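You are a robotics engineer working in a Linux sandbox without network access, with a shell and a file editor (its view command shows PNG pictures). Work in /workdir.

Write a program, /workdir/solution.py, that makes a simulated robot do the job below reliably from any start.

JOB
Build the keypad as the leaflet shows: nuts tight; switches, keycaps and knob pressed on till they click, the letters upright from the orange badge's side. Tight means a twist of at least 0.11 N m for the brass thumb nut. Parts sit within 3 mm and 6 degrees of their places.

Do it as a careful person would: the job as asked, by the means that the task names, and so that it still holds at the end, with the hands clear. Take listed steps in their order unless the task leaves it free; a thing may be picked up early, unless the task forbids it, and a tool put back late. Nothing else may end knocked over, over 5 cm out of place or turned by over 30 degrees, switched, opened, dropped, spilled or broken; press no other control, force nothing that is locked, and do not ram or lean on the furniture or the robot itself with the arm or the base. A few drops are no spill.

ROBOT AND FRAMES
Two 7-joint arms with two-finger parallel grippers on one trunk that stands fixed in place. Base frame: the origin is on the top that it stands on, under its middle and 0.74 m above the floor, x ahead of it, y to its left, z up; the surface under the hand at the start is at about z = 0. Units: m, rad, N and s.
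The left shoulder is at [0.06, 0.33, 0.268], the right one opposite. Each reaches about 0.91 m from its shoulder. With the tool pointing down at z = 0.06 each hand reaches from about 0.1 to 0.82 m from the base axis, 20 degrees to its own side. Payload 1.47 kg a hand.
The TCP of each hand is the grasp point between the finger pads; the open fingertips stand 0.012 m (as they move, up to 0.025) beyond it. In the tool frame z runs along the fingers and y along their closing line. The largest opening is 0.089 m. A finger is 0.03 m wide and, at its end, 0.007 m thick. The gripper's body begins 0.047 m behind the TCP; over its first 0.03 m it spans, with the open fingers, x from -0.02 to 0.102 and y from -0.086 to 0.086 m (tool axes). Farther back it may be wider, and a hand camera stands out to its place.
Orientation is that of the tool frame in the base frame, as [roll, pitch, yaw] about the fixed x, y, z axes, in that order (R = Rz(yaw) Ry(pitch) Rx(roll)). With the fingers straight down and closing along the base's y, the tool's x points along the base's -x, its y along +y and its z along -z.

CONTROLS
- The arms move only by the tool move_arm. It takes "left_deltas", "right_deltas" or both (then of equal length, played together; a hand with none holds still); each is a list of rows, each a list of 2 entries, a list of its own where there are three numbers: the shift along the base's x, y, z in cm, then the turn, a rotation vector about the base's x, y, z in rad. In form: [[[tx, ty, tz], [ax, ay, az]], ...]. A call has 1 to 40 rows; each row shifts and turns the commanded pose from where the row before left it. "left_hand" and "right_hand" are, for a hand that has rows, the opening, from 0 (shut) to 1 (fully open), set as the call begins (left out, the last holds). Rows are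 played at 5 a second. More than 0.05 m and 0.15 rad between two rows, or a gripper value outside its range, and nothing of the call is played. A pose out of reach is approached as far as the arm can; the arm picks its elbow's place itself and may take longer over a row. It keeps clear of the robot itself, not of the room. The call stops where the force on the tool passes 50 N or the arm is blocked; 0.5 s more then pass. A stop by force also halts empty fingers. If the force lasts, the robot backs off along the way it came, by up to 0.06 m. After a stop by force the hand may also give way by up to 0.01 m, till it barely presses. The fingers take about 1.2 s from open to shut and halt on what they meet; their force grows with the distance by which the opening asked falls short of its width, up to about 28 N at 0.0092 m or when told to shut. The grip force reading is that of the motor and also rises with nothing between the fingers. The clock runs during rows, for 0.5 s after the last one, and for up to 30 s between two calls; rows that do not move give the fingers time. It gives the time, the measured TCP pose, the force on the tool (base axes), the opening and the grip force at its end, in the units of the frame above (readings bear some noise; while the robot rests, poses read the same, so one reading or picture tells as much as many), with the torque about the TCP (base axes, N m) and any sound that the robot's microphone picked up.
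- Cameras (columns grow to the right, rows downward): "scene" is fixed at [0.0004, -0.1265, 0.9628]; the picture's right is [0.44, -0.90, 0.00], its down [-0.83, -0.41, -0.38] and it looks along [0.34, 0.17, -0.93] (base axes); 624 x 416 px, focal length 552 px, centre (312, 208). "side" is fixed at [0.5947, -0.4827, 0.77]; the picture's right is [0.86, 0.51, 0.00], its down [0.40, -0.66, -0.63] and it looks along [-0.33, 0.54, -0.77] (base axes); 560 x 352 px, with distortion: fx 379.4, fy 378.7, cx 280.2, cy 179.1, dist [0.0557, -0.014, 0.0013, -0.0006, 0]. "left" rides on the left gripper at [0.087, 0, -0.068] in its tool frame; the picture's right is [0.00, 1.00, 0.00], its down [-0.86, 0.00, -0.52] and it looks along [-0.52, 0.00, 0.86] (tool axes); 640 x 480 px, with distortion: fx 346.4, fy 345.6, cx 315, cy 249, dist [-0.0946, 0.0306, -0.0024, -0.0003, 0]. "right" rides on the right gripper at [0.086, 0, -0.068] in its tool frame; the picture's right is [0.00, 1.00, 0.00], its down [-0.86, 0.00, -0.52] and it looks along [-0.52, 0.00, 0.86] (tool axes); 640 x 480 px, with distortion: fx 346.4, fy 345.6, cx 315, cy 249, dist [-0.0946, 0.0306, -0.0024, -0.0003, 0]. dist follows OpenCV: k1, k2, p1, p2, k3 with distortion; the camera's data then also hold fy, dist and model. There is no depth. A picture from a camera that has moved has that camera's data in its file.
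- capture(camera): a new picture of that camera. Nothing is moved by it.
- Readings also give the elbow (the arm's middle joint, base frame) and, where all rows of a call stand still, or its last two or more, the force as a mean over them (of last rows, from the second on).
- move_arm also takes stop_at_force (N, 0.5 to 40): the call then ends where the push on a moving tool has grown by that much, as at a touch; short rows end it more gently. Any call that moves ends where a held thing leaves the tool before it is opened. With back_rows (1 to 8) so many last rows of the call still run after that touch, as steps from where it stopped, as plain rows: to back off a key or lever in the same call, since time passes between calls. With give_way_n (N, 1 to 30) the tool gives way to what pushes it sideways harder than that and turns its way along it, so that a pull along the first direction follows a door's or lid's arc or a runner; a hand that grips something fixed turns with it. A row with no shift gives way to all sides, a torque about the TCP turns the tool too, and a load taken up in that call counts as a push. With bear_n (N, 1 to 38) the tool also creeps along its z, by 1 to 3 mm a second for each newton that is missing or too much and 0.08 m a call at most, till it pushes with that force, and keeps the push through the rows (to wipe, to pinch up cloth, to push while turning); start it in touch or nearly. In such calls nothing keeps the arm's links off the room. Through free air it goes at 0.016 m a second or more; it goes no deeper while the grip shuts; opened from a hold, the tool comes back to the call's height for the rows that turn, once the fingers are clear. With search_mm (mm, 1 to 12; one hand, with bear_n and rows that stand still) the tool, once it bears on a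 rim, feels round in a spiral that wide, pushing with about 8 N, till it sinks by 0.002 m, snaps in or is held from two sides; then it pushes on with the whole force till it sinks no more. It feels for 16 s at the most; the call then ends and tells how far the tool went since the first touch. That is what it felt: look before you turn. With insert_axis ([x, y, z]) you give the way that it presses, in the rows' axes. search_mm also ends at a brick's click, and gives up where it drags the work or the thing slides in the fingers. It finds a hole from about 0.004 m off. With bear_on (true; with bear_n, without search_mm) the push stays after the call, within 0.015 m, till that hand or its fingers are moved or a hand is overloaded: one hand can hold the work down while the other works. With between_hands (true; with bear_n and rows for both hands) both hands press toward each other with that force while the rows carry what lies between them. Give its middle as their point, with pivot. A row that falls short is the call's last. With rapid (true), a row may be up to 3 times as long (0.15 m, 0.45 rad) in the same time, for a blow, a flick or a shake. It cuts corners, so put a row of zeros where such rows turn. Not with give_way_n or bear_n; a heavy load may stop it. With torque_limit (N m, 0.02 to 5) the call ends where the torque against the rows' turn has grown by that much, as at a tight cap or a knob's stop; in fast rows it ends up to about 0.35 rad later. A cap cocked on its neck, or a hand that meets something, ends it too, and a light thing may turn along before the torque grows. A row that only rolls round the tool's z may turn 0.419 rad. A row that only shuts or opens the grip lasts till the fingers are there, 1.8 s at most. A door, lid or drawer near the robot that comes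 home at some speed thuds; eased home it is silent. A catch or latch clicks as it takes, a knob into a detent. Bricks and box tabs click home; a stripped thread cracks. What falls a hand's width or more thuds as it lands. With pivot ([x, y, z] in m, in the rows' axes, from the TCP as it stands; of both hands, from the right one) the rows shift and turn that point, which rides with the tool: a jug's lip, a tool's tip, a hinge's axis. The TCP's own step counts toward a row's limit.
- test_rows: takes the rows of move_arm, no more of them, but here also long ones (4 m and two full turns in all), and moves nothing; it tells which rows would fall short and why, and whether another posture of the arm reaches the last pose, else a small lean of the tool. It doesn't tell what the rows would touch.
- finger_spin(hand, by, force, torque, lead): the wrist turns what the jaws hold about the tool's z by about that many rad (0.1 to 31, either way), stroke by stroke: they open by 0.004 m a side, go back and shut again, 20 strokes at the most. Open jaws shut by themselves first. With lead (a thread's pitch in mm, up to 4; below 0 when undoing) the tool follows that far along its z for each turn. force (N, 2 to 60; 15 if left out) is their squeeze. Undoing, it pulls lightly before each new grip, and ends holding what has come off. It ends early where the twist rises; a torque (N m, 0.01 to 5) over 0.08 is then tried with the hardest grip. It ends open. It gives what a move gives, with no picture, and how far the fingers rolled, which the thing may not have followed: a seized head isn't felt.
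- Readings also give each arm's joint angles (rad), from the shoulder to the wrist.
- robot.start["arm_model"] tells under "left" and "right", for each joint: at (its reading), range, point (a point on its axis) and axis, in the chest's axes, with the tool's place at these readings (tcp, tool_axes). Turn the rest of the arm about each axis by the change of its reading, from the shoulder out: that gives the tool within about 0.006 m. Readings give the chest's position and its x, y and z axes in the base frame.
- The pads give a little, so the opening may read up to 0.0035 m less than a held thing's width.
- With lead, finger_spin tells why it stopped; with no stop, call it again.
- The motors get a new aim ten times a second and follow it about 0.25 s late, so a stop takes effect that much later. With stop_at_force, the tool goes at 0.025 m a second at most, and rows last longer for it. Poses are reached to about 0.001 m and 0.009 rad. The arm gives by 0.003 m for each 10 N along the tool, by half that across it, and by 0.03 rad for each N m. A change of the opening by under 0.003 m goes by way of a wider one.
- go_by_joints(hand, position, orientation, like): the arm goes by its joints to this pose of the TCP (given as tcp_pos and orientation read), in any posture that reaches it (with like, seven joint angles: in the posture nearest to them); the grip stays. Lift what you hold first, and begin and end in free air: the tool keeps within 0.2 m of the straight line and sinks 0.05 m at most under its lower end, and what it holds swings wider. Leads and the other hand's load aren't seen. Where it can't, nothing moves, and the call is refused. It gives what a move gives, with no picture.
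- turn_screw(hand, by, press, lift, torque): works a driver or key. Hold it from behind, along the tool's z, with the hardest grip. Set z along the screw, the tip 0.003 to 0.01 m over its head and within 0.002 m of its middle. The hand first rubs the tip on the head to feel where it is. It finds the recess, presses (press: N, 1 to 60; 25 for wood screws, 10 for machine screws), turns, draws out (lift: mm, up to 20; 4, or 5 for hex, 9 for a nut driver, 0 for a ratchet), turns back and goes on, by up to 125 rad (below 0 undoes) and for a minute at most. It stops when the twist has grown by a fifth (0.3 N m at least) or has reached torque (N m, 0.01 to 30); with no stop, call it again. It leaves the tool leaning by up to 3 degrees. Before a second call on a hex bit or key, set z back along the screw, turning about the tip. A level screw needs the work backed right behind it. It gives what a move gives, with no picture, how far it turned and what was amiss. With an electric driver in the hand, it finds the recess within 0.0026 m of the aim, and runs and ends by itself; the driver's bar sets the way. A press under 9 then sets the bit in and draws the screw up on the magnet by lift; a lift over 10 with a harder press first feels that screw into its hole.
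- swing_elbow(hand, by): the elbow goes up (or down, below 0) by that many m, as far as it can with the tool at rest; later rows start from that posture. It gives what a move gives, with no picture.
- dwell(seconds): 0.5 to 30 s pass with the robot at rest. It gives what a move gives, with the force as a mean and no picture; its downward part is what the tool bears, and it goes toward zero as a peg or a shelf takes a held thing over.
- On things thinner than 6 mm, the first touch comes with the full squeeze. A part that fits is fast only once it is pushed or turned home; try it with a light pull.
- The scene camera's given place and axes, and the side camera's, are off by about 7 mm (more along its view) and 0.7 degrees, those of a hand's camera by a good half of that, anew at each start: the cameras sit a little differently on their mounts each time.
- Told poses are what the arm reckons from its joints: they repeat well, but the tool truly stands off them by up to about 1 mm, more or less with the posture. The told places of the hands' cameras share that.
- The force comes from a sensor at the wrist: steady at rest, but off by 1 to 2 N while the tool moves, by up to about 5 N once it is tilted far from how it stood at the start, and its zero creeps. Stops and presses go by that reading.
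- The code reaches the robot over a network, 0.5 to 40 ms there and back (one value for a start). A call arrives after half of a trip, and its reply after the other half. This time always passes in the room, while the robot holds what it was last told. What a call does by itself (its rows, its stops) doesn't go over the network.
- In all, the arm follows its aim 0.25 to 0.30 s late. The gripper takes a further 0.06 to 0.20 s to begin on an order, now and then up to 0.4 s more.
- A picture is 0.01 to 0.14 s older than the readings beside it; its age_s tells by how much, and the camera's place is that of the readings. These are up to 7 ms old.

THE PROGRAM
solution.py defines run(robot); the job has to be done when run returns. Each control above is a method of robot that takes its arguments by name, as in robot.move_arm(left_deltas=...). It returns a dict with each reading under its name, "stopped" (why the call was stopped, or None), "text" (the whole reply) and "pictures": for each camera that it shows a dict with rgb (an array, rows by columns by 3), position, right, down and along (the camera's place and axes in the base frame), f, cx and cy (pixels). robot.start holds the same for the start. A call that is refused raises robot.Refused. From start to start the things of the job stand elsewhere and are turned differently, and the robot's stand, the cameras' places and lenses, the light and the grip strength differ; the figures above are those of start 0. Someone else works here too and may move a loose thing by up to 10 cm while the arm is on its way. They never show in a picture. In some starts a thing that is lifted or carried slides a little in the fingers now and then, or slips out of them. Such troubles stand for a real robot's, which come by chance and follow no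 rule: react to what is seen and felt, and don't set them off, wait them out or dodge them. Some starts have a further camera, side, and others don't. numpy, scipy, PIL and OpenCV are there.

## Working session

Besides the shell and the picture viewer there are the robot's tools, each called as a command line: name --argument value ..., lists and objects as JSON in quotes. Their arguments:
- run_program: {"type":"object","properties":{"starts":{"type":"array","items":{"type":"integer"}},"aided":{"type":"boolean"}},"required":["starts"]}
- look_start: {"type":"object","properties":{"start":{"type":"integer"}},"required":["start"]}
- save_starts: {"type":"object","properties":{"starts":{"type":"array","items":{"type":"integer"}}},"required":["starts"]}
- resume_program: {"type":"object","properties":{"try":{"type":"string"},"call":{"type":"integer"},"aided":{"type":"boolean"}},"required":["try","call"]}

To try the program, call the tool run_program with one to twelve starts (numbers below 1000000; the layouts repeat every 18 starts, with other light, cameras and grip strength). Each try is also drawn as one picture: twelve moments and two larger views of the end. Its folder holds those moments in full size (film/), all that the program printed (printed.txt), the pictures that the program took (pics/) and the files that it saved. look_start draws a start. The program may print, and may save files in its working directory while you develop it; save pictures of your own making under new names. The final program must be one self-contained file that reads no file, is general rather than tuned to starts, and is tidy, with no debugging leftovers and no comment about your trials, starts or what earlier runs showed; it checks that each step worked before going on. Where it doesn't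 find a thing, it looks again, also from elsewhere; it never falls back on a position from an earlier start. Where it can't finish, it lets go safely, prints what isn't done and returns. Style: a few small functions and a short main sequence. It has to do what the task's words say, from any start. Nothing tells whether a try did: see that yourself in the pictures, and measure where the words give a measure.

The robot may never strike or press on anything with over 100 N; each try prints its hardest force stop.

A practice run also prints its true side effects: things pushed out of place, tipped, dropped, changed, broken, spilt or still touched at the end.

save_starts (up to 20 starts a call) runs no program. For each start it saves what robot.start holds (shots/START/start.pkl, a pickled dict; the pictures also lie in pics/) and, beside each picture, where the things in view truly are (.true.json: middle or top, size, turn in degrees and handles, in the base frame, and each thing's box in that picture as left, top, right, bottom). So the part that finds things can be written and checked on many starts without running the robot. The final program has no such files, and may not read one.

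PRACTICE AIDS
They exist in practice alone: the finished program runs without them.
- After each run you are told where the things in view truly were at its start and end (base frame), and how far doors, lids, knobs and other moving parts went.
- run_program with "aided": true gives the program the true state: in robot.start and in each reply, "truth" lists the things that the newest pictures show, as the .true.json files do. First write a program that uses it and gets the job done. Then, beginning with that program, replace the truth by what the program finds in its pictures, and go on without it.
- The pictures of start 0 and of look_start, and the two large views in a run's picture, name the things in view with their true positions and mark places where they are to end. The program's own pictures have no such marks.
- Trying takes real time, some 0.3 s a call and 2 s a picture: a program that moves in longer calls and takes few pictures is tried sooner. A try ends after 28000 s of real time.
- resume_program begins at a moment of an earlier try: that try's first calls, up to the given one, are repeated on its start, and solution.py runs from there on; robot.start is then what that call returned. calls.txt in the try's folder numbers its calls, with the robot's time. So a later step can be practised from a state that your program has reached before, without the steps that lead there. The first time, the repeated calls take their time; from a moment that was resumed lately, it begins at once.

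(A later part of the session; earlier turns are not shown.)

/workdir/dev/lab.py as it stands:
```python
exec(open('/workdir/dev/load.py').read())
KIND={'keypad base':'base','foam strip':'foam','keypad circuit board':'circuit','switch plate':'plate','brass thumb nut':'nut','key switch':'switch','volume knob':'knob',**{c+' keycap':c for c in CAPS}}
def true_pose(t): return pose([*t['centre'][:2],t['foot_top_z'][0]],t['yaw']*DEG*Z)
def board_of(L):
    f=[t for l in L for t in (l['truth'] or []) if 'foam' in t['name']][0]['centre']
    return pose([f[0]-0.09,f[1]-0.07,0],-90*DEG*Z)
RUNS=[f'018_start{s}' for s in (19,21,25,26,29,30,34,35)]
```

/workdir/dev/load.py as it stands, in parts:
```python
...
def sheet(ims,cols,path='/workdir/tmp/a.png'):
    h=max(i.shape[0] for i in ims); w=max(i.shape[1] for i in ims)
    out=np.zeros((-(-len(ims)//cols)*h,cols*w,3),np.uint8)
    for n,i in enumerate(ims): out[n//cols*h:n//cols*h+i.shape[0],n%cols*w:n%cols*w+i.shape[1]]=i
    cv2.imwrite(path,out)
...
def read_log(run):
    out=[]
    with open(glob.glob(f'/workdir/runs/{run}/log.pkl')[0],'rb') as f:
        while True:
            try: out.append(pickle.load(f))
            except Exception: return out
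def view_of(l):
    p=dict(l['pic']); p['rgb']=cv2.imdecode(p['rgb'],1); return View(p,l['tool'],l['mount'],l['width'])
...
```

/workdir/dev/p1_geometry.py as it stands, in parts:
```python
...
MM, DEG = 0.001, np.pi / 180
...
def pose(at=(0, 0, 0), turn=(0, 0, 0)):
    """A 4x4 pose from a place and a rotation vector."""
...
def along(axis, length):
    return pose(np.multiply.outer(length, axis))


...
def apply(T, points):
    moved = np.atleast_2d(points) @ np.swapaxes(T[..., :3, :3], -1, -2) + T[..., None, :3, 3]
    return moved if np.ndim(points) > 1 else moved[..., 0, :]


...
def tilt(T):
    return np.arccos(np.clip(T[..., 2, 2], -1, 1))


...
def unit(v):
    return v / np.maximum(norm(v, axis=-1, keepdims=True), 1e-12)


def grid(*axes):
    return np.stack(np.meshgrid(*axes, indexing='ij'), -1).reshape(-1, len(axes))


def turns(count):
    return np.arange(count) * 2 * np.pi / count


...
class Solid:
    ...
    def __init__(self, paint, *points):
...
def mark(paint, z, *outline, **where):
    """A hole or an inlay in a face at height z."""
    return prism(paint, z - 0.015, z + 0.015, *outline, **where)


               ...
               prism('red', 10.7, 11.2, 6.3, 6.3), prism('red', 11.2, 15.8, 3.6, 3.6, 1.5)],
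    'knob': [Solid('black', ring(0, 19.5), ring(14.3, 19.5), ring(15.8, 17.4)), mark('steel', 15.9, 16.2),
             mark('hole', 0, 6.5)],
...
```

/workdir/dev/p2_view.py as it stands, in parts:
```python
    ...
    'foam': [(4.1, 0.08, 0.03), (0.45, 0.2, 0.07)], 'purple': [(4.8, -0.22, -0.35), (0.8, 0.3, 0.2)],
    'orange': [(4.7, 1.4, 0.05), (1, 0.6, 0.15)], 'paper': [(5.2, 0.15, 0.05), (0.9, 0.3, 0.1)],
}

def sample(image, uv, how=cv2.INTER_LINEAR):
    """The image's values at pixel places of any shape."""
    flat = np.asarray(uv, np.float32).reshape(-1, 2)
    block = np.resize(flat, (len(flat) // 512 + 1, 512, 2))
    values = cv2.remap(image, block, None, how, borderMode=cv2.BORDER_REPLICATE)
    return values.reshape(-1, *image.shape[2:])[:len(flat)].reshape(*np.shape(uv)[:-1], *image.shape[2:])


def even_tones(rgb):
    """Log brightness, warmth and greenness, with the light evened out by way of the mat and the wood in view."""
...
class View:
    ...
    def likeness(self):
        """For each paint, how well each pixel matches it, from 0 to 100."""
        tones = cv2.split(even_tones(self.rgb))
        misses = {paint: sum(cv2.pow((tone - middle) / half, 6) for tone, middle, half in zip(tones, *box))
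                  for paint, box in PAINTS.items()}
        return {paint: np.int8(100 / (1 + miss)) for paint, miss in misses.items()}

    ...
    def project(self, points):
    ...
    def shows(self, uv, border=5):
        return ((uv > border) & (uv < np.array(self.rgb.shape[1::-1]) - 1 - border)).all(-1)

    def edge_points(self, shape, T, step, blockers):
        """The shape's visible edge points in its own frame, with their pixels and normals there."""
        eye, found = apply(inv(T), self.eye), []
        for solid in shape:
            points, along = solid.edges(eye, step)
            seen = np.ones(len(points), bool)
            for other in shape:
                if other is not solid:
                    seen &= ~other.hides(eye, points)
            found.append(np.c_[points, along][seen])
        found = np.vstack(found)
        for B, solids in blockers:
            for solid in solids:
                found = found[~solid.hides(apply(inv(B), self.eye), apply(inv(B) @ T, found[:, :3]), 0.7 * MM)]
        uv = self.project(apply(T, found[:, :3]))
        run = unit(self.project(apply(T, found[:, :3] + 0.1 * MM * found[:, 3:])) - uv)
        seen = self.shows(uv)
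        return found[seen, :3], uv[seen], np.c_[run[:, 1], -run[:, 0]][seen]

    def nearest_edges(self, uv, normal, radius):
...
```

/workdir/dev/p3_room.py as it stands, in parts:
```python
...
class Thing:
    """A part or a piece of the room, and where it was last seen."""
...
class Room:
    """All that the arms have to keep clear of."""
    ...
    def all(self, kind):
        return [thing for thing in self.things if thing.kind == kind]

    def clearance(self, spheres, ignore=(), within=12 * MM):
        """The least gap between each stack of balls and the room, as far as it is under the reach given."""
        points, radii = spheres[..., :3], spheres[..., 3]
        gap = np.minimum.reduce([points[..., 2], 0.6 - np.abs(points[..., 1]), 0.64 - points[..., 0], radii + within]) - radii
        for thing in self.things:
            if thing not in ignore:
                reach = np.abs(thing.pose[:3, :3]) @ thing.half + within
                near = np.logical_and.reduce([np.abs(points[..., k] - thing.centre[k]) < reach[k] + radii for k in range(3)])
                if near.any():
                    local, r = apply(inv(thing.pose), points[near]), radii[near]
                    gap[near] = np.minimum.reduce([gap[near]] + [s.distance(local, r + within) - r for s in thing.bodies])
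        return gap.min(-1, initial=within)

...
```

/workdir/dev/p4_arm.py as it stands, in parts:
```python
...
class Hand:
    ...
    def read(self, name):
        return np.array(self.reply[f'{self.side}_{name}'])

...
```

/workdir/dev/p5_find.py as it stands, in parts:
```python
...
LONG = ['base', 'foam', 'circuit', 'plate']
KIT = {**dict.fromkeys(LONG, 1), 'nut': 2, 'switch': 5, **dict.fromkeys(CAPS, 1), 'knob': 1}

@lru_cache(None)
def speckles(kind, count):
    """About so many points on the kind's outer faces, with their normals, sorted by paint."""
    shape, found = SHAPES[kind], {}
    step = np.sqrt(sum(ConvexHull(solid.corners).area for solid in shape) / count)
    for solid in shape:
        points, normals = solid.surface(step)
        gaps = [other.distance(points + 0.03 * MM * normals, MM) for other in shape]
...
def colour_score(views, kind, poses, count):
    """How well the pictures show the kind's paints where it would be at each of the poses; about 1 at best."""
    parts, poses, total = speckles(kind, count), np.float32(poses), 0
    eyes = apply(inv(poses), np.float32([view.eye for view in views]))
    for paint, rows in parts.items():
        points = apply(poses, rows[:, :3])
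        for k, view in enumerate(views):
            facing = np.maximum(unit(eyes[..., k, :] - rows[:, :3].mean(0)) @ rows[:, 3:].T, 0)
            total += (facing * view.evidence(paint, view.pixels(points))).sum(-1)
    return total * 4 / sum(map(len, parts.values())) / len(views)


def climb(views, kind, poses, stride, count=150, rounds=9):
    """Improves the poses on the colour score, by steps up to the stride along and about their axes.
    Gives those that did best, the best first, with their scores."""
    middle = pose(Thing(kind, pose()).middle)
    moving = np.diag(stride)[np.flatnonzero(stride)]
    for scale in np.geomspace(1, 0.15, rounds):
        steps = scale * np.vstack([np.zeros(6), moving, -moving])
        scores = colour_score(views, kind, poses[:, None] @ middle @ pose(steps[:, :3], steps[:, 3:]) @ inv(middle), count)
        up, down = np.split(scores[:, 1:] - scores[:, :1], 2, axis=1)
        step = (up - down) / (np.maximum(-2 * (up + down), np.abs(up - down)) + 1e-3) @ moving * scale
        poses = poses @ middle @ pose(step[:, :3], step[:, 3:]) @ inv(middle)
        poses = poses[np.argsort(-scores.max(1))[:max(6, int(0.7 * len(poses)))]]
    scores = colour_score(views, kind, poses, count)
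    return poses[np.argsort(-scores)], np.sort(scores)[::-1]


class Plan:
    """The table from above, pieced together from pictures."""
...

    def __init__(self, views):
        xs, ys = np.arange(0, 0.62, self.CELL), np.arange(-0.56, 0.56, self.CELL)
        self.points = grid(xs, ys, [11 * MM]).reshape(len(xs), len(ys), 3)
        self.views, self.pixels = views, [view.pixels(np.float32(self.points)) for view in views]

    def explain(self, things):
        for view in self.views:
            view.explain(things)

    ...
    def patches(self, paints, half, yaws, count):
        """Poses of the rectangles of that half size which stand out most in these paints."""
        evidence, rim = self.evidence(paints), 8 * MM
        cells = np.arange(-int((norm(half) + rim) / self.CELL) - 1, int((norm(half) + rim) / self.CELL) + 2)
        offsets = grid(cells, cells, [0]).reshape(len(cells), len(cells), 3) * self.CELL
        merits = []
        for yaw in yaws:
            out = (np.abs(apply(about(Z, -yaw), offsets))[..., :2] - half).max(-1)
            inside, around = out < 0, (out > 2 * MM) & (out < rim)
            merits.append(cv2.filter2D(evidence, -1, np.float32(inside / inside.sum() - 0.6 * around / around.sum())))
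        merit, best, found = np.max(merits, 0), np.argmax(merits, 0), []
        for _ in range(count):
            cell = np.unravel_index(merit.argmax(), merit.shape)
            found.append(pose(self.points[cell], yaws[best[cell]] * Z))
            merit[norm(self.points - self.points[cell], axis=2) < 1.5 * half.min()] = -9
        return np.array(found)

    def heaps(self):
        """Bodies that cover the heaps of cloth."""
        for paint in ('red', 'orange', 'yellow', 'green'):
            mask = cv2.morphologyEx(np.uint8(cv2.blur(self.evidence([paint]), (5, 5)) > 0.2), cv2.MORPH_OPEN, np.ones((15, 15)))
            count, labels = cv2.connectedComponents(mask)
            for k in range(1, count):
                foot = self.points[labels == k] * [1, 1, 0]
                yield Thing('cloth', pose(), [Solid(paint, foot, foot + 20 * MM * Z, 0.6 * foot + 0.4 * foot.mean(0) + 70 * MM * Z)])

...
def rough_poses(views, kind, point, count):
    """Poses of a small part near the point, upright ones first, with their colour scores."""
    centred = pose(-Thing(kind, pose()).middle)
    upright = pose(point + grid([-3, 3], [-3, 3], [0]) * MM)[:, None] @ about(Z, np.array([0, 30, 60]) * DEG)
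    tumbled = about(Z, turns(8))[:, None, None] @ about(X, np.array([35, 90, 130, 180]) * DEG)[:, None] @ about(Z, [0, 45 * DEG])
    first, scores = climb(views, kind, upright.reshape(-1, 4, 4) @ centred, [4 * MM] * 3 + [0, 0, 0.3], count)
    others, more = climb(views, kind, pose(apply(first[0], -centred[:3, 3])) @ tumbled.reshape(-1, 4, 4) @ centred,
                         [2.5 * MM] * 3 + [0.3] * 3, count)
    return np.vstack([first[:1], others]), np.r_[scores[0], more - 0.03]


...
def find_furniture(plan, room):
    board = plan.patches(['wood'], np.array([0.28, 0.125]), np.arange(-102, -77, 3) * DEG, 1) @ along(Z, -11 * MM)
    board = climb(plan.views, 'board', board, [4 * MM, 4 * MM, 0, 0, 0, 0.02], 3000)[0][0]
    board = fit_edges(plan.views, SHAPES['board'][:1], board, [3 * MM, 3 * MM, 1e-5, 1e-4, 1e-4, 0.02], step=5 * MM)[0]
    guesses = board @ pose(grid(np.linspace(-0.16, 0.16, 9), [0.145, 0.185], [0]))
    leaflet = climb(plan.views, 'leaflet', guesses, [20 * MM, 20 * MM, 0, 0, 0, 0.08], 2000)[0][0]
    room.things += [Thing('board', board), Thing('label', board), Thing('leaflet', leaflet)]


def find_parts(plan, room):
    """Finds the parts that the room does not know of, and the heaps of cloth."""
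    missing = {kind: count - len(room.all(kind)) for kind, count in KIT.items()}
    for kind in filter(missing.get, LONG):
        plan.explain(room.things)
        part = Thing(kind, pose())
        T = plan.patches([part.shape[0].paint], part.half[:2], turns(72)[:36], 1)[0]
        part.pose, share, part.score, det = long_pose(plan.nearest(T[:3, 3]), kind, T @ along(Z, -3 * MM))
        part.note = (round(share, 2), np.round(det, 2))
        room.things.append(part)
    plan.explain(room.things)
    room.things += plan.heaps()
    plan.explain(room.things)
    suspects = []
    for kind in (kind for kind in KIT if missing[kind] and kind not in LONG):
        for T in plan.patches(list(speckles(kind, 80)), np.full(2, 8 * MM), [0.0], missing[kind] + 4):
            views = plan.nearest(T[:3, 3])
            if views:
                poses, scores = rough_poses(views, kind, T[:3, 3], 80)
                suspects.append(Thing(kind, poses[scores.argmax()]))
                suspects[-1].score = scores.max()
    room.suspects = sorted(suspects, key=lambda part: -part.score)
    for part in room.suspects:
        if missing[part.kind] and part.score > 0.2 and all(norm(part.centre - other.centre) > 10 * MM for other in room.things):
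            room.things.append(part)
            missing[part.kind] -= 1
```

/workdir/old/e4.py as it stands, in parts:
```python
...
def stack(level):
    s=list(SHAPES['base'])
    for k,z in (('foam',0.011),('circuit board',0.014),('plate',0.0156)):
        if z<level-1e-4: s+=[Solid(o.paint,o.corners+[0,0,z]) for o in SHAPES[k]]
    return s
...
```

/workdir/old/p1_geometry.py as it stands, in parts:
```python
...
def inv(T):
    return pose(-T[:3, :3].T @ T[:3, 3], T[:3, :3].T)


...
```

```bash
cd /workdir; python3 - <<'E'
s=open('dev/p2_view.py').read()
s=s.replace("""    'orange': [(4.7, 1.4, 0.05), (1, 0.6, 0.15)], 'paper': [(5.2, 0.15, 0.05), (0.9, 0.3, 0.1)],
""","""    'orange': [(4.7, 1.4, 0.1), (1.2, 0.6, 0.22)], 'mustard': [(4.3, 1.45, 0.55), (1.3, 0.8, 0.38)],
    'paper': [(5.2, 0.15, 0.05), (0.9, 0.3, 0.1)],
""")
open('dev/p2_view.py','w').write(s)
s=open('dev/p5_find.py').read()
s=s.replace("('red', 'orange', 'yellow', 'green')","('red', 'orange', 'mustard', 'green')")
s=s.replace('''    eyes = apply(inv(poses), np.float32([view.eye for view in views]))
    for paint, rows in parts.items():
        points = apply(poses, rows[:, :3])
        for k, view in enumerate(views):
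            facing = np.maximum(unit(eyes[..., k, :] - rows[:, :3].mean(0)) @ rows[:, 3:].T, 0)
            total +=''','''    eyes = apply(inv(poses), np.float32([view.eye for view in views])) - np.float32(middle_of(kind))
    far = norm(eyes, axis=-1, keepdims=True)
    eyes *= far.reshape(-1, len(views), 1).mean(0) ** 2 / far ** 3
    for paint, rows in parts.items():
        points = apply(poses, rows[:, :3])
        for k, view in enumerate(views):
            facing = np.maximum(eyes[..., k, :] @ rows[:, 3:].T, 0)
            total +=''')
s=s.replace("pose(Thing(kind, pose()).middle)","pose(middle_of(kind))").replace("pose(-Thing(kind, pose()).middle)","pose(-middle_of(kind))")
s=s.replace('''@lru_cache(None)
def speckles''','''@lru_cache(None)
def middle_of(kind):
    return Thing(kind, pose()).middle


@lru_cache(None)
def speckles''')
s=s.replace('''        for _ in range(count):
            cell = np.unravel_index(merit.argmax(), merit.shape)
            found.append(pose(self.points[cell], yaws[best[cell]] * Z))
''','''        while merit.max() > 0.45 and len(found) < count:
            cell = np.unravel_index(merit.argmax(), merit.shape)
            found.append((pose(self.points[cell], yaws[best[cell]] * Z), merit.max()))
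''').replace("        return np.array(found)\n","        return found\n")
s=s.replace("np.arange(-102, -77, 3) * DEG, 1) @ along(Z, -11 * MM)","np.arange(-102, -77, 3) * DEG, 1)[0][0][None] @ along(Z, -11 * MM)")
s=s.replace("turns(72)[:36], 1)[0]","turns(72)[:36], 1)[0][0]")
s=s.replace("for T in plan.patches(list(speckles(kind, 80)), np.full(2, 8 * MM), [0.0], missing[kind] + 4):","for T, merit in plan.patches(list(speckles(kind, 80)), np.full(2, 8 * MM), [0.0], 12):")
s=s.replace("suspects[-1].score = scores.max()","suspects[-1].score = scores.max(); suspects[-1].merit=merit")
s=s.replace("more - 0.03]","more - 0.08]")
open('dev/p5_find.py','w').write(s)
E
cat > tmp/v4.py <<'E'
exec(open('/workdir/dev/lab.py').read())
ims=[]
for r in sys.argv[1:] or RUNS:
    L=read_log(r); S=[l for l in L if l['tag']=='survey']; V=[view_of(l) for l in S]; t=time.time()
    room=Room(); plan=Plan(V); plan.explain(room.things); find_furniture(plan,room); find_parts(plan,room)
    print(r,'t',round(time.time()-t,1),len(room.suspects),len(room.all('cloth')))
    TT=[t for l in S for t in l['truth'] if t['name'] in KIND]; out=''
    for p in room.things:
        if p.kind in KIT:
            c=[t for t in TT if KIND[t['name']]==p.kind]; t=min(c,key=lambda t:norm(t['centre']-p.centre)) if c else None
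            out+=f' {p.kind} {p.score:.2f}/{getattr(p,"merit",0):.2f} '+(f'e{norm(p.centre-t["centre"])*1e3:.0f} t{tilt(p.pose)/DEG:.0f}/{t["tilt"]}' if t else str((p.centre*1e3).round().tolist()))+(' FLIP' if p.kind in LONG and np.cos(np.arctan2(p.pose[1,0],p.pose[0,0])-t['yaw']*DEG)<0 else '')+';'
    print(out)
    print('   next',[(p.kind,round(float(p.score),2),round(float(p.merit),2),int(min(norm(p.centre-o.centre) for o in room.things)*1e3)) for p in room.suspects if p not in room.things and not any(norm(p.centre-o.centre)<0.01 for o in room.all(p.kind))][:7])
E
python3 tmp/v4.py
```

```text
018_start19 t 5.5 38 4
 base 1.34/0.00 e1 t1/0; foam 1.39/0.00 e2 t6/0; circuit 1.22/0.00 e3 t6/0; plate 1.23/0.00 e0 t0/0; white 0.97/1.36 e2 t0/0; red 0.88/1.08 e1 t0/27; switch 0.71/1.11 e1 t0/0; switch 0.71/0.66 e1 t0/0; green 0.69/0.72 e7 t0/0; switch 0.67/1.04 e5 t0/0; blue 0.65/0.74 e3 t0/0; nut 0.65/1.19 e2 t78/0; switch 0.62/1.04 e4 t8/0; switch 0.61/1.06 e3 t96/99; yellow 0.60/1.16 e1 t39/0; nut 0.60/0.61 e621 t171/0; knob 0.41/1.06 [131.0, 16.0, 10.0];
   next [('switch', 0.55, 1.01, 7), ('switch', 0.53, 1.3, 4), ('yellow', 0.53, 0.66, 7), ('white', 0.48, 0.47, 3), ('switch', 0.36, 0.61, 28), ('white', 0.35, 0.66, 30), ('white', 0.35, 0.98, 6)]
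018_start21 t 6.0 42 3
 base 1.37/0.00 e6 t1/0; foam 1.18/0.00 e5 t21/0; circuit 0.98/0.00 e7 t7/0; plate 1.14/0.00 e1 t1/0; yellow 0.81/0.51 e5 t0/0; nut 0.81/0.74 e564 t142/0; white 0.80/1.28 e3 t0/0; red 0.80/0.68 e2 t0/0; green 0.78/0.97 e1 t143/0; switch 0.73/0.47 e2 t0/0; switch 0.72/0.66 e1 t0/0; blue 0.69/0.87 e2 t0/0; nut 0.68/1.13 e2 t94/0; switch 0.66/0.94 e1 t0/0; switch 0.64/1.03 e3 t0/0; switch 0.58/0.84 e270 t69/0;
   next [('yellow', 0.73, 0.69, 14), ('nut', 0.65, 1.17, 41), ('switch', 0.61, 1.2, 1), ('white', 0.49, 0.45, 4), ('white', 0.47, 0.66, 2), ('knob', 0.38, 0.49, 3), ('white', 0.34, 0.65, 27)]
018_start25 t 5.6 39 3
 base 1.31/0.00 e1 t2/0; foam 1.21/0.00 e2 t0/0; circuit 0.83/0.00 e12 t6/0; plate 1.14/0.00 e1 t3/0; blue 0.97/1.05 e2 t0/0; white 0.91/0.79 e1 t0/0; red 0.89/0.54 e1 t0/0; yellow 0.82/0.95 e0 t0/0; green 0.80/0.73 e2 t0/0; switch 0.75/0.64 e1 t0/0; switch 0.73/1.24 e1 t117/127; nut 0.73/1.18 e3 t107/0; switch 0.69/0.98 e3 t0/0; switch 0.68/1.16 e2 t0/0; nut 0.68/1.17 e3 t101/0; switch 0.65/1.13 e3 t0/0; knob 0.45/0.93 [202.0, -309.0, 15.0];
   next [('switch', 0.57, 0.79, 4), ('switch', 0.51, 0.67, 7), ('switch', 0.49, 0.94, 7), ('white', 0.41, 0.7, 30), ('white', 0.36, 0.61, 46), ('switch', 0.33, 0.57, 48), ('knob', 0.31, 1.25, 2)]
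018_start26 t 6.0 46 4
 base 1.45/0.00 e0 t1/0; foam 1.41/0.00 e0 t0/0; circuit 1.24/0.00 e5 t6/0; plate 1.24/0.00 e0 t0/0; nut 0.97/0.66 e4 t158/0; green 0.95/0.91 e2 t0/0; nut 0.93/0.61 e3 t148/0; red 0.78/0.55 e1 t163/0; white 0.73/1.23 e4 t18/0; switch 0.71/0.89 e3 t0/12; switch 0.69/0.98 e4 t0/0; switch 0.67/1.03 e3 t103/99; blue 0.65/0.73 e0 t0/0; switch 0.64/0.63 e3 t0/0; yellow 0.62/0.78 e308 t0/0; switch 0.61/0.74 e137 t0/0; knob 0.40/0.60 [299.0, -217.0, 11.0];
   next [('yellow', 0.61, 1.03, 96), ('switch', 0.59, 1.18, 1), ('red', 0.59, 0.47, 137), ('white', 0.52, 0.48, 5), ('nut', 0.5, 0.54, 7), ('switch', 0.49, 1.0, 131), ('white', 0.37, 0.61, 30)]
018_start29 t 5.6 36 4
 base 1.34/0.00 e2 t9/0; foam 1.43/0.00 e9 t26/0; circuit 1.34/0.00 e1 t15/14; plate 1.15/0.00 e1 t0/0; nut 0.94/0.62 e1 t0/0; yellow 0.90/0.68 e2 t0/0; red 0.89/1.12 e1 t0/0; green 0.85/1.12 e2 t0/0; blue 0.81/0.85 e2 t0/0; switch 0.73/0.92 e51 t88/0; white 0.72/1.26 e4 t37/0; switch 0.72/1.18 e2 t98/99; switch 0.71/0.64 e3 t0/0; switch 0.65/0.97 e2 t0/0; switch 0.64/0.71 e2 t0/0; nut 0.63/1.13 e2 t117/0;
   next [('switch', 0.59, 1.19, 2), ('knob', 0.58, 0.93, 5), ('white', 0.48, 0.5, 2), ('white', 0.36, 0.74, 27), ('white', 0.33, 0.58, 46), ('knob', 0.29, 1.19, 2), ('switch', 0.29, 0.57, 47)]
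018_start30 t 6.2 49 4
 base 1.45/0.00 e2 t2/0; foam 1.42/0.00 e11 t11/0; circuit 1.30/0.00 e1 t7/7; plate 1.25/0.00 e1 t0/0; yellow 0.93/0.50 e3 t0/0; nut 0.93/0.80 e2 t119/0; red 0.87/0.55 e3 t0/0; green 0.83/1.08 e4 t0/0; switch 0.79/1.20 e5 t107/127; white 0.75/1.30 e3 t161/0; nut 0.72/1.01 e4 t0/0; switch 0.72/0.63 e3 t0/0; switch 0.70/0.63 e1 t0/0; switch 0.64/0.67 e100 t24/127; switch 0.61/1.03 e4 t0/0; blue 0.46/0.79 e3 t0/0; knob 0.36/0.64 [197.0, -101.0, 17.0];
   next [('switch', 0.6, 1.03, 114), ('switch', 0.6, 1.25, 3), ('yellow', 0.58, 0.46, 86), ('yellow', 0.57, 0.77, 87), ('yellow', 0.57, 0.57, 85), ('white', 0.56, 0.65, 5), ('nut', 0.51, 0.5, 93)]
018_start34 t 5.5 38 3
 base 1.41/0.00 e4 t13/0; foam 1.21/0.00 e2 t0/0; circuit 1.13/0.00 e4 t9/0; plate 1.15/0.00 e2 t2/0; green 0.85/0.96 e1 t0/0; yellow 0.84/1.02 e3 t129/0; white 0.84/0.79 e2 t0/0; switch 0.81/1.15 e84 t154/0; blue 0.77/1.04 e1 t0/0; red 0.77/1.14 e2 t0/0; switch 0.76/0.66 e0 t0/0; switch 0.72/0.69 e2 t0/0; nut 0.71/1.14 e1 t157/0; switch 0.70/1.02 e3 t0/0; switch 0.69/0.70 e3 t0/0; nut 0.62/1.16 e3 t169/0; knob 0.25/1.20 [180.0, -325.0, 6.0];
   next [('switch', 0.67, 1.18, 4), ('knob', 0.61, 1.19, 1), ('nut', 0.59, 0.58, 92), ('switch', 0.55, 0.79, 3), ('white', 0.53, 0.48, 3), ('white', 0.5, 0.46, 3), ('yellow', 0.34, 0.62, 90)]
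018_start35 t 5.8 44 4
 base 1.46/0.00 e0 t3/0; foam 1.40/0.00 e11 t9/0; circuit 1.33/0.00 e1 t24/25; plate 1.26/0.00 e0 t0/0; white 1.04/1.26 e4 t0/180; yellow 1.01/0.70 e417 t24/0; blue 0.92/1.01 e1 t15/30; red 0.88/1.12 e1 t0/0; nut 0.82/0.64 e519 t125/0; nut 0.79/0.91 e2 t96/0; switch 0.72/0.66 e2 t19/0; switch 0.69/0.65 e2 t0/0; switch 0.67/0.97 e1 t0/0; green 0.67/0.71 e1 t0/0; switch 0.67/1.21 e150 t32/0; switch 0.65/0.99 e1 t0/0;
   next [('nut', 0.77, 0.48, 11), ('nut', 0.75, 0.51, 22), ('yellow', 0.75, 0.76, 23), ('nut', 0.69, 0.5, 36), ('yellow', 0.69, 0.56, 36), ('nut', 0.68, 1.13, 90), ('switch', 0.58, 1.2, 3)]
```

```bash
cd /workdir; cat > tmp/v5.py <<'E'
exec(open('/workdir/dev/lab.py').read())
COL={'mat':(120,90,60),'wood':(80,130,160),'red':(0,0,255),'green':(0,200,0),'yellow':(0,255,255),'brass':(0,160,160),'blue':(255,0,0),'white':(255,255,255),'black':(0,0,0),'foam':(90,90,90),'purple':(200,0,160),'steel':(200,200,200)}
ims=[]
for r,P in (('19',(131,16,9)),('25',(202,-309,15)),('29',(190,-209,16)),('34',(182,26,8)),('34',(258,-9,16)),('34',(178,-326,7)),('34',(220,283,6)),('26',(319,-18,14))):
    L=read_log('018_start'+r); P=np.array(P)*MM; V=[view_of(l) for l in L if l['tag']=='survey']
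    V=sorted([v for v in V if v.shows(v.project(P),22)],key=lambda v:norm(v.eye-P))[:4]
    V+=V[:1]*(4-len(V))
    for v in V:
        m=np.stack([v.likeness[p] for p in COL],2); im=np.array(list(COL.values()),np.uint8)[m.argmax(2)]; im[m.max(2)<40]=(200,150,255)
        u,w=v.project(P).astype(int)
        ims+=[cv2.resize(i[w-20:w+20,u-20:u+20],None,fx=4,fy=4,interpolation=0) for i in (v.rgb[:,:,::-1].astype(np.uint8),im)]
sheet(ims,8)
E
python3 tmp/v5.py
```

```text
(no output)
```

View /workdir/tmp/a.png

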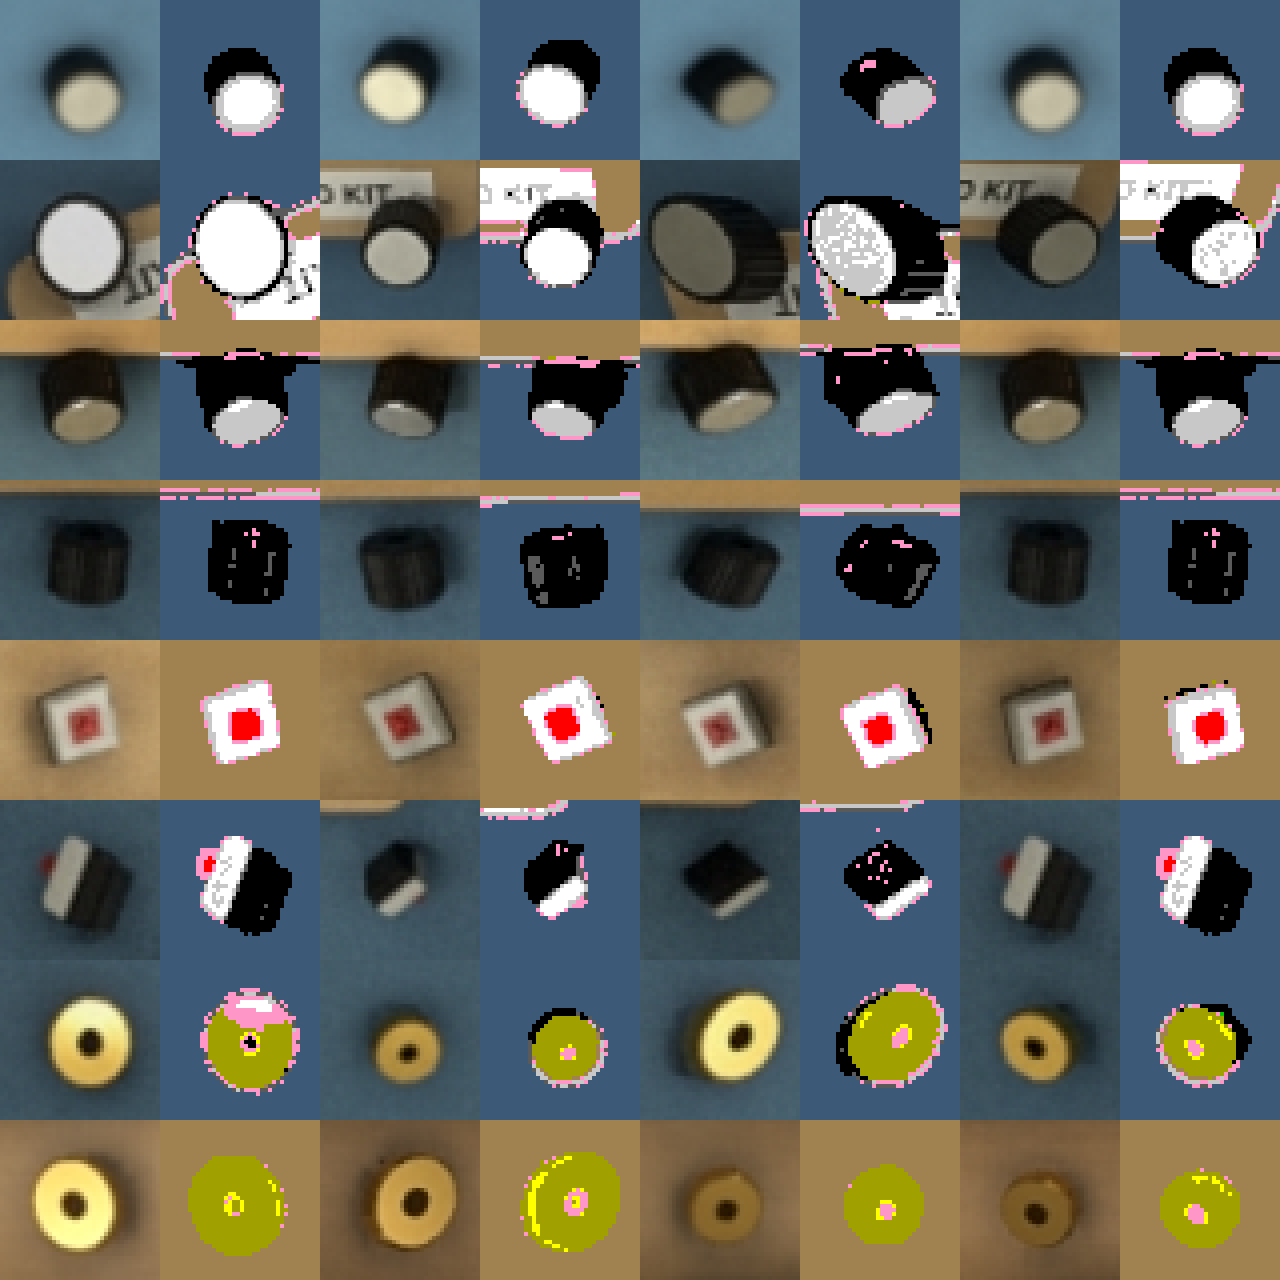

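```bash
cd /workdir; python3 - <<'E'
s=open('dev/p1_geometry.py').read()
s=s.replace("mark('steel', 15.9, 16.2)","mark('steel', 15.8, 16.2)").replace("z - 0.015, z + 0.015","z - 0.04, z + 0.04")
open('dev/p1_geometry.py','w').write(s)
s=open('dev/p5_find.py').read()
s=s.replace('''    def __init__(self, views):
        xs, ys = np.arange(0, 0.62, self.CELL), np.arange(-0.56, 0.56, self.CELL)
        self.points = grid(xs, ys, [11 * MM]).reshape(len(xs), len(ys), 3)
''','''    def __init__(self, views, room):
        xs, ys = np.arange(0, 0.62, self.CELL), np.arange(-0.6, 0.6, self.CELL)
        self.points = grid(xs, ys, [0]).reshape(len(xs), len(ys), 3)
        self.points[..., 2] = room.ground(self.points) + 9 * MM
''').replace("along(Z, -11 * MM)","along(Z, -9 * MM)").replace("T @ along(Z, -3 * MM))","T @ along(Z, -5 * MM))")
s=s.replace("suspects[-1].score = scores.max();","suspects[-1].score = scores.max() * min(merit, 1);")
open('dev/p5_find.py','w').write(s)
s=open('dev/p3_room.py').read()
s=s.replace('''    def clearance(self, spheres''','''    def ground(self, points):
        """The height of the table or the board under the points."""
        return sum(8 * MM * (np.abs(apply(inv(board.pose), points))[..., :2] < board.half[:2]).all(-1) for board in self.all('board'))

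    def clearance(self, spheres''')
open('dev/p3_room.py','w').write(s)
s=open('tmp/v4.py').read()
s=s.replace("plan=Plan(V); plan.explain(room.things); find_furniture(plan,room);","plan=Plan(V,room); plan.explain(room.things); find_furniture(plan,room); plan=Plan(V,room);")
open('tmp/v4.py','w').write(s)
E
python3 tmp/v4.py
```

```text
018_start19 t 5.8 36 4
 base 1.34/0.00 e1 t1/0; foam 1.37/0.00 e2 t6/0; circuit 1.20/0.00 e3 t6/0; plate 1.15/0.00 e0 t0/0; white 1.01/1.38 e3 t0/0; red 0.92/1.02 e2 t0/27; knob 0.73/0.99 [131.0, 16.0, 10.0]; switch 0.67/1.15 e1 t0/0; switch 0.66/1.01 e4 t0/0; switch 0.64/1.05 e3 t0/0; green 0.62/0.87 e6 t0/0; yellow 0.62/1.19 e3 t17/0; switch 0.61/1.10 e2 t90/99; nut 0.61/1.23 e3 t98/0; blue 0.49/0.72 e3 t0/0; switch 0.47/0.69 e1 t0/0; nut 0.38/0.60 e620 t148/0;
   next [('switch', 0.53, 0.95, 6), ('switch', 0.53, 1.31, 4), ('white', 0.39, 1.01, 3), ('knob', 0.37, 1.31, 6), ('yellow', 0.36, 0.69, 6), ('knob', 0.35, 1.11, 2), ('white', 0.3, 0.97, 4)]
018_start21 t 5.5 36 3
 base 1.38/0.00 e6 t1/0; foam 1.17/0.00 e8 t27/0; circuit 0.96/0.00 e1 t0/0; plate 1.19/0.00 e1 t0/0; white 0.83/1.29 e2 t0/0; green 0.81/1.01 e1 t55/0; yellow 0.73/0.84 e2 t0/0; switch 0.68/1.08 e2 t0/0; blue 0.67/0.92 e1 t0/0; nut 0.65/1.14 e1 t0/0; nut 0.64/1.18 e1 t96/0; switch 0.63/0.98 e2 t14/0; red 0.61/0.74 e5 t0/0; switch 0.59/0.85 e2 t0/0; knob 0.54/0.89 [481.0, -361.0, 8.0]; switch 0.51/0.70 e1 t0/0;
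   next [('switch', 0.61, 1.21, 1), ('switch', 0.54, 0.86, 4), ('knob', 0.4, 1.2, 2), ('white', 0.32, 0.66, 3), ('white', 0.28, 0.84, 3), ('white', 0.26, 0.99, 2), ('white', 0.24, 0.49, 3)]
018_start25 t 5.2 43 5
 base 1.33/0.00 e1 t2/0; foam 1.18/0.00 e6 t25/0; circuit 1.45/0.00 e409 t31/0; plate 1.18/0.00 e2 t0/0; blue 1.00/1.05 e3 t0/0; yellow 0.80/0.94 e1 t0/0; red 0.79/0.87 e1 t0/0; white 0.76/0.81 e1 t26/0; switch 0.75/1.26 e1 t118/127; nut 0.73/1.22 e4 t32/0; nut 0.71/1.22 e1 t99/0; green 0.69/0.88 e4 t0/0; switch 0.68/1.21 e2 t0/0; switch 0.67/1.02 e3 t0/0; switch 0.65/1.12 e3 t0/0; knob 0.58/0.82 [203.0, -310.0, 16.0]; switch 0.51/0.70 e1 t0/0;
   next [('switch', 0.46, 0.81, 4), ('switch', 0.44, 0.83, 8), ('knob', 0.43, 1.28, 1), ('knob', 0.41, 0.82, 10), ('switch', 0.32, 0.64, 8), ('white', 0.31, 1.08, 4), ('white', 0.27, 0.68, 29)]
018_start26 t 5.1 42 4
 base 1.44/0.00 e0 t3/0; foam 1.38/0.00 e0 t0/0; circuit 1.22/0.00 e2 t4/0; plate 1.33/0.00 e0 t0/0; green 0.81/0.82 e2 t0/0; white 0.77/1.22 e3 t0/0; switch 0.72/1.00 e3 t93/99; nut 0.69/0.72 e4 t164/0; switch 0.68/1.03 e4 t0/0; knob 0.64/0.85 [299.0, -215.0, 16.0]; yellow 0.62/1.07 e3 t86/0; red 0.61/0.79 e3 t52/0; switch 0.59/0.86 e3 t0/12; blue 0.55/0.79 e1 t0/0; nut 0.55/0.59 e4 t170/0; switch 0.45/1.01 e4 t0/0; switch 0.41/0.65 e3 t0/0;
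   next [('switch', 0.58, 1.16, 2), ('yellow', 0.52, 0.79, 92), ('switch', 0.5, 0.83, 7), ('knob', 0.47, 1.02, 3), ('yellow', 0.43, 0.65, 92), ('red', 0.4, 0.73, 133), ('white', 0.4, 0.65, 16)]
018_start29 t 5.4 36 4
 base 1.33/0.00 e2 t9/0; foam 1.40/0.00 e3 t10/0; circuit 1.33/0.00 e1 t15/14; plate 1.05/0.00 e1 t0/0; red 0.90/1.11 e2 t0/0; green 0.89/1.10 e2 t0/0; knob 0.79/0.89 [191.0, -210.0, 12.0]; white 0.74/1.21 e4 t0/0; blue 0.72/0.85 e2 t0/0; switch 0.71/1.15 e3 t101/99; nut 0.68/0.71 e1 t0/0; yellow 0.67/0.70 e2 t0/0; nut 0.66/1.15 e2 t0/0; switch 0.64/0.99 e2 t0/0; switch 0.49/0.73 e2 t0/0; switch 0.46/0.67 e4 t0/0;
   next [('switch', 0.65, 0.88, 4), ('switch', 0.59, 1.15, 2), ('switch', 0.38, 0.53, 4), ('knob', 0.37, 1.17, 2), ('knob', 0.37, 1.17, 3), ('white', 0.28, 0.55, 5), ('white', 0.23, 0.7, 31)]
018_start30 t 6.0 48 4
 base 1.43/0.00 e2 t3/0; foam 1.38/0.00 e2 t5/0; circuit 1.29/0.00 e1 t7/7; plate 1.34/0.00 e1 t0/0; green 0.87/1.06 e4 t0/0; white 0.80/1.28 e4 t22/0; switch 0.78/1.16 e4 t113/127; yellow 0.73/0.79 e2 t0/0; nut 0.72/0.83 e1 t0/0; red 0.68/0.77 e3 t0/0; nut 0.67/0.95 e4 t0/0; switch 0.63/1.01 e2 t1/0; switch 0.62/0.99 e4 t0/0; knob 0.52/0.73 [199.0, -99.0, 20.0]; switch 0.49/0.69 e1 t0/0; switch 0.48/0.66 e3 t0/0; blue 0.39/0.82 e2 t0/0;
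   next [('switch', 0.6, 1.22, 1), ('knob', 0.49, 1.17, 2), ('switch', 0.45, 0.72, 7), ('yellow', 0.44, 0.78, 90), ('white', 0.38, 0.61, 5), ('red', 0.37, 0.64, 135), ('knob', 0.36, 1.22, 3)]
018_start34 t 5.6 40 4
 base 1.41/0.00 e4 t13/0; foam 1.19/0.00 e2 t0/0; circuit 1.11/0.00 e4 t8/0; plate 1.19/0.00 e3 t0/0; yellow 0.89/1.04 e4 t0/0; blue 0.84/1.02 e2 t0/0; knob 0.82/1.15 [182.0, 24.0, 9.0]; green 0.80/0.92 e2 t0/0; red 0.79/1.15 e2 t0/0; white 0.73/0.84 e1 t0/0; nut 0.71/1.16 e0 t36/0; switch 0.69/1.20 e2 t99/99; switch 0.66/1.03 e0 t0/0; nut 0.60/1.22 e1 t97/0; switch 0.52/0.68 e1 t0/0; switch 0.51/0.71 e2 t0/0; switch 0.51/0.71 e3 t0/0;
   next [('switch', 0.81, 1.12, 1), ('yellow', 0.53, 0.74, 84), ('yellow', 0.48, 0.64, 84), ('switch', 0.47, 0.84, 5), ('knob', 0.41, 0.84, 7), ('nut', 0.39, 0.56, 89), ('knob', 0.36, 1.21, 1)]
018_start35 t 5.7 41 4
 base 1.44/0.00 e0 t3/0; foam 1.36/0.00 e1 t4/0; circuit 1.32/0.00 e1 t24/25; plate 1.33/0.00 e0 t0/0; white 1.06/1.25 e4 t0/180; red 0.92/1.15 e1 t0/0; blue 0.87/0.92 e1 t14/30; knob 0.76/1.20 e3 t0/0; nut 0.76/0.97 e1 t0/0; nut 0.66/1.22 e1 t106/0; switch 0.66/1.04 e1 t0/0; switch 0.64/1.00 e2 t0/0; green 0.61/0.85 e1 t50/0; yellow 0.59/1.14 e1 t53/0; switch 0.52/0.72 e1 t0/0; switch 0.48/0.69 e1 t0/0; switch 0.23/0.70 e422 t0/0;
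   next [('switch', 0.65, 1.17, 8), ('switch', 0.58, 1.19, 2), ('white', 0.55, 1.26, 5), ('yellow', 0.52, 0.77, 92), ('yellow', 0.39, 0.59, 92), ('nut', 0.38, 0.55, 94), ('knob', 0.35, 1.18, 4)]
```

```bash
cd /workdir; cat > tmp/v6.py <<'E'
exec(open('/workdir/dev/lab.py').read())
rows=[]
for r in RUNS:
    L=read_log(r)
    for l in L:
        if l['tag']=='finger' or (isinstance(l['tag'],dict) and 'nut' not in l['tag']['name']): continue
        v=view_of(l); tn=even_tones(v.rgb)
        for t in l['truth']:
            if 'nut' in t['name'] and t['tilt']==0:
                P=np.array([*t['centre'][:2],t['foot_top_z'][1]])+0.0055*np.c_[np.cos(turns(12)),np.sin(turns(12)),np.zeros(12)]
                uv=v.project(P)
                if v.shows(uv).all(): rows.append(np.c_[sample(tn,uv),sample(v.rgb,uv)])
A=np.vstack(rows); print(len(A))
for lo in np.arange(4,6.4,0.2):
    m=(A[:,0]>=lo)&(A[:,0]<lo+0.2)
    if m.sum()>3: print(round(lo,1),m.sum(),np.percentile(A[m,1],[3,50,97]),np.percentile(A[m,2],[3,50,97]),np.median(A[m,3:],0))
L=read_log('018_start35'); print([(t['centre'],t['tilt']) for l in L if l['tag']=='survey' for t in l['truth'] if t['name']=='key switch'])
E
python3 tmp/v6.py
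```

```text
1224
4.0 4 [1.121 1.209 1.488] [0.315 0.347 0.439] [68.682 53.247 18.76 ]
4.2 79 [0.822 1.079 1.232] [0.201 0.286 0.354] [95.621 74.8   32.656]
4.4 332 [0.686 1.057 1.269] [0.164 0.283 0.364] [118.186  91.353  38.768]
4.6 350 [0.689 1.052 1.203] [0.175 0.287 0.344] [130.553 100.261  43.109]
4.8 191 [0.718 1.01  1.184] [0.181 0.279 0.338] [165.891 127.967  55.441]
5.0 98 [0.761 0.997 1.14 ] [0.222 0.279 0.343] [187.027 149.133  67.684]
5.2 94 [0.059 0.887 1.035] [0.005 0.258 0.295] [225.432 183.191  91.585]
5.4 46 [0.053 0.545 0.919] [0.006 0.232 0.295] [254.074 239.454 145.181]
5.6 10 [0.079 0.226 0.495] [0.03  0.111 0.224] [248.606 237.311 186.43 ]
5.8 5 [0.036 0.069 0.077] [0.01  0.012 0.023] [254.148 238.656 227.684]
[([0.21, 0.157, 0.016], 0), ([0.212, -0.056, 0.016], 0), ([0.169, -0.26, 0.016], 0), ([0.102, -0.095, 0.008], 0), ([0.446, -0.236, 0.008], 0), ([0.21, 0.157, 0.016], 0), ([0.212, -0.056, 0.016], 0), ([0.169, -0.26, 0.016], 0), ([0.102, -0.095, 0.008], 0), ([0.446, -0.236, 0.008], 0), ([0.21, 0.157, 0.016], 0), ([0.212, -0.056, 0.016], 0), ([0.169, -0.26, 0.016], 0), ([0.102, -0.095, 0.008], 0), ([0.446, -0.236, 0.008], 0), ([0.21, 0.157, 0.016], 0), ([0.212, -0.056, 0.016], 0), ([0.169, -0.26, 0.016], 0), ([0.102, -0.095, 0.008], 0), ([0.446, -0.236, 0.008], 0), ([0.21, 0.157, 0.016], 0), ([0.212, -0.056, 0.016], 0), ([0.169, -0.26, 0.016], 0), ([0.102, -0.095, 0.008], 0), ([0.446, -0.236, 0.008], 0), ([0.21, 0.157, 0.016], 0), ([0.212, -0.056, 0.016], 0), ([0.169, -0.26, 0.016], 0), ([0.102, -0.095, 0.008], 0), ([0.446, -0.236, 0.008], 0), ([0.21, 0.157, 0.016], 0), ([0.212, -0.056, 0.016], 0), ([0.169, -0.26, 0.016], 0), ([0.102, -0.095, 0.008], 0), ([0.446, -0.236, 0.008], 0), ([0.21, 0.157, 0.016], 0), ([0.212, -0.056, 0.016], 0), ([0.169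, -0.26, 0.016], 0), ([0.102, -0.095, 0.008], 0), ([0.446, -0.236, 0.008], 0)]
```

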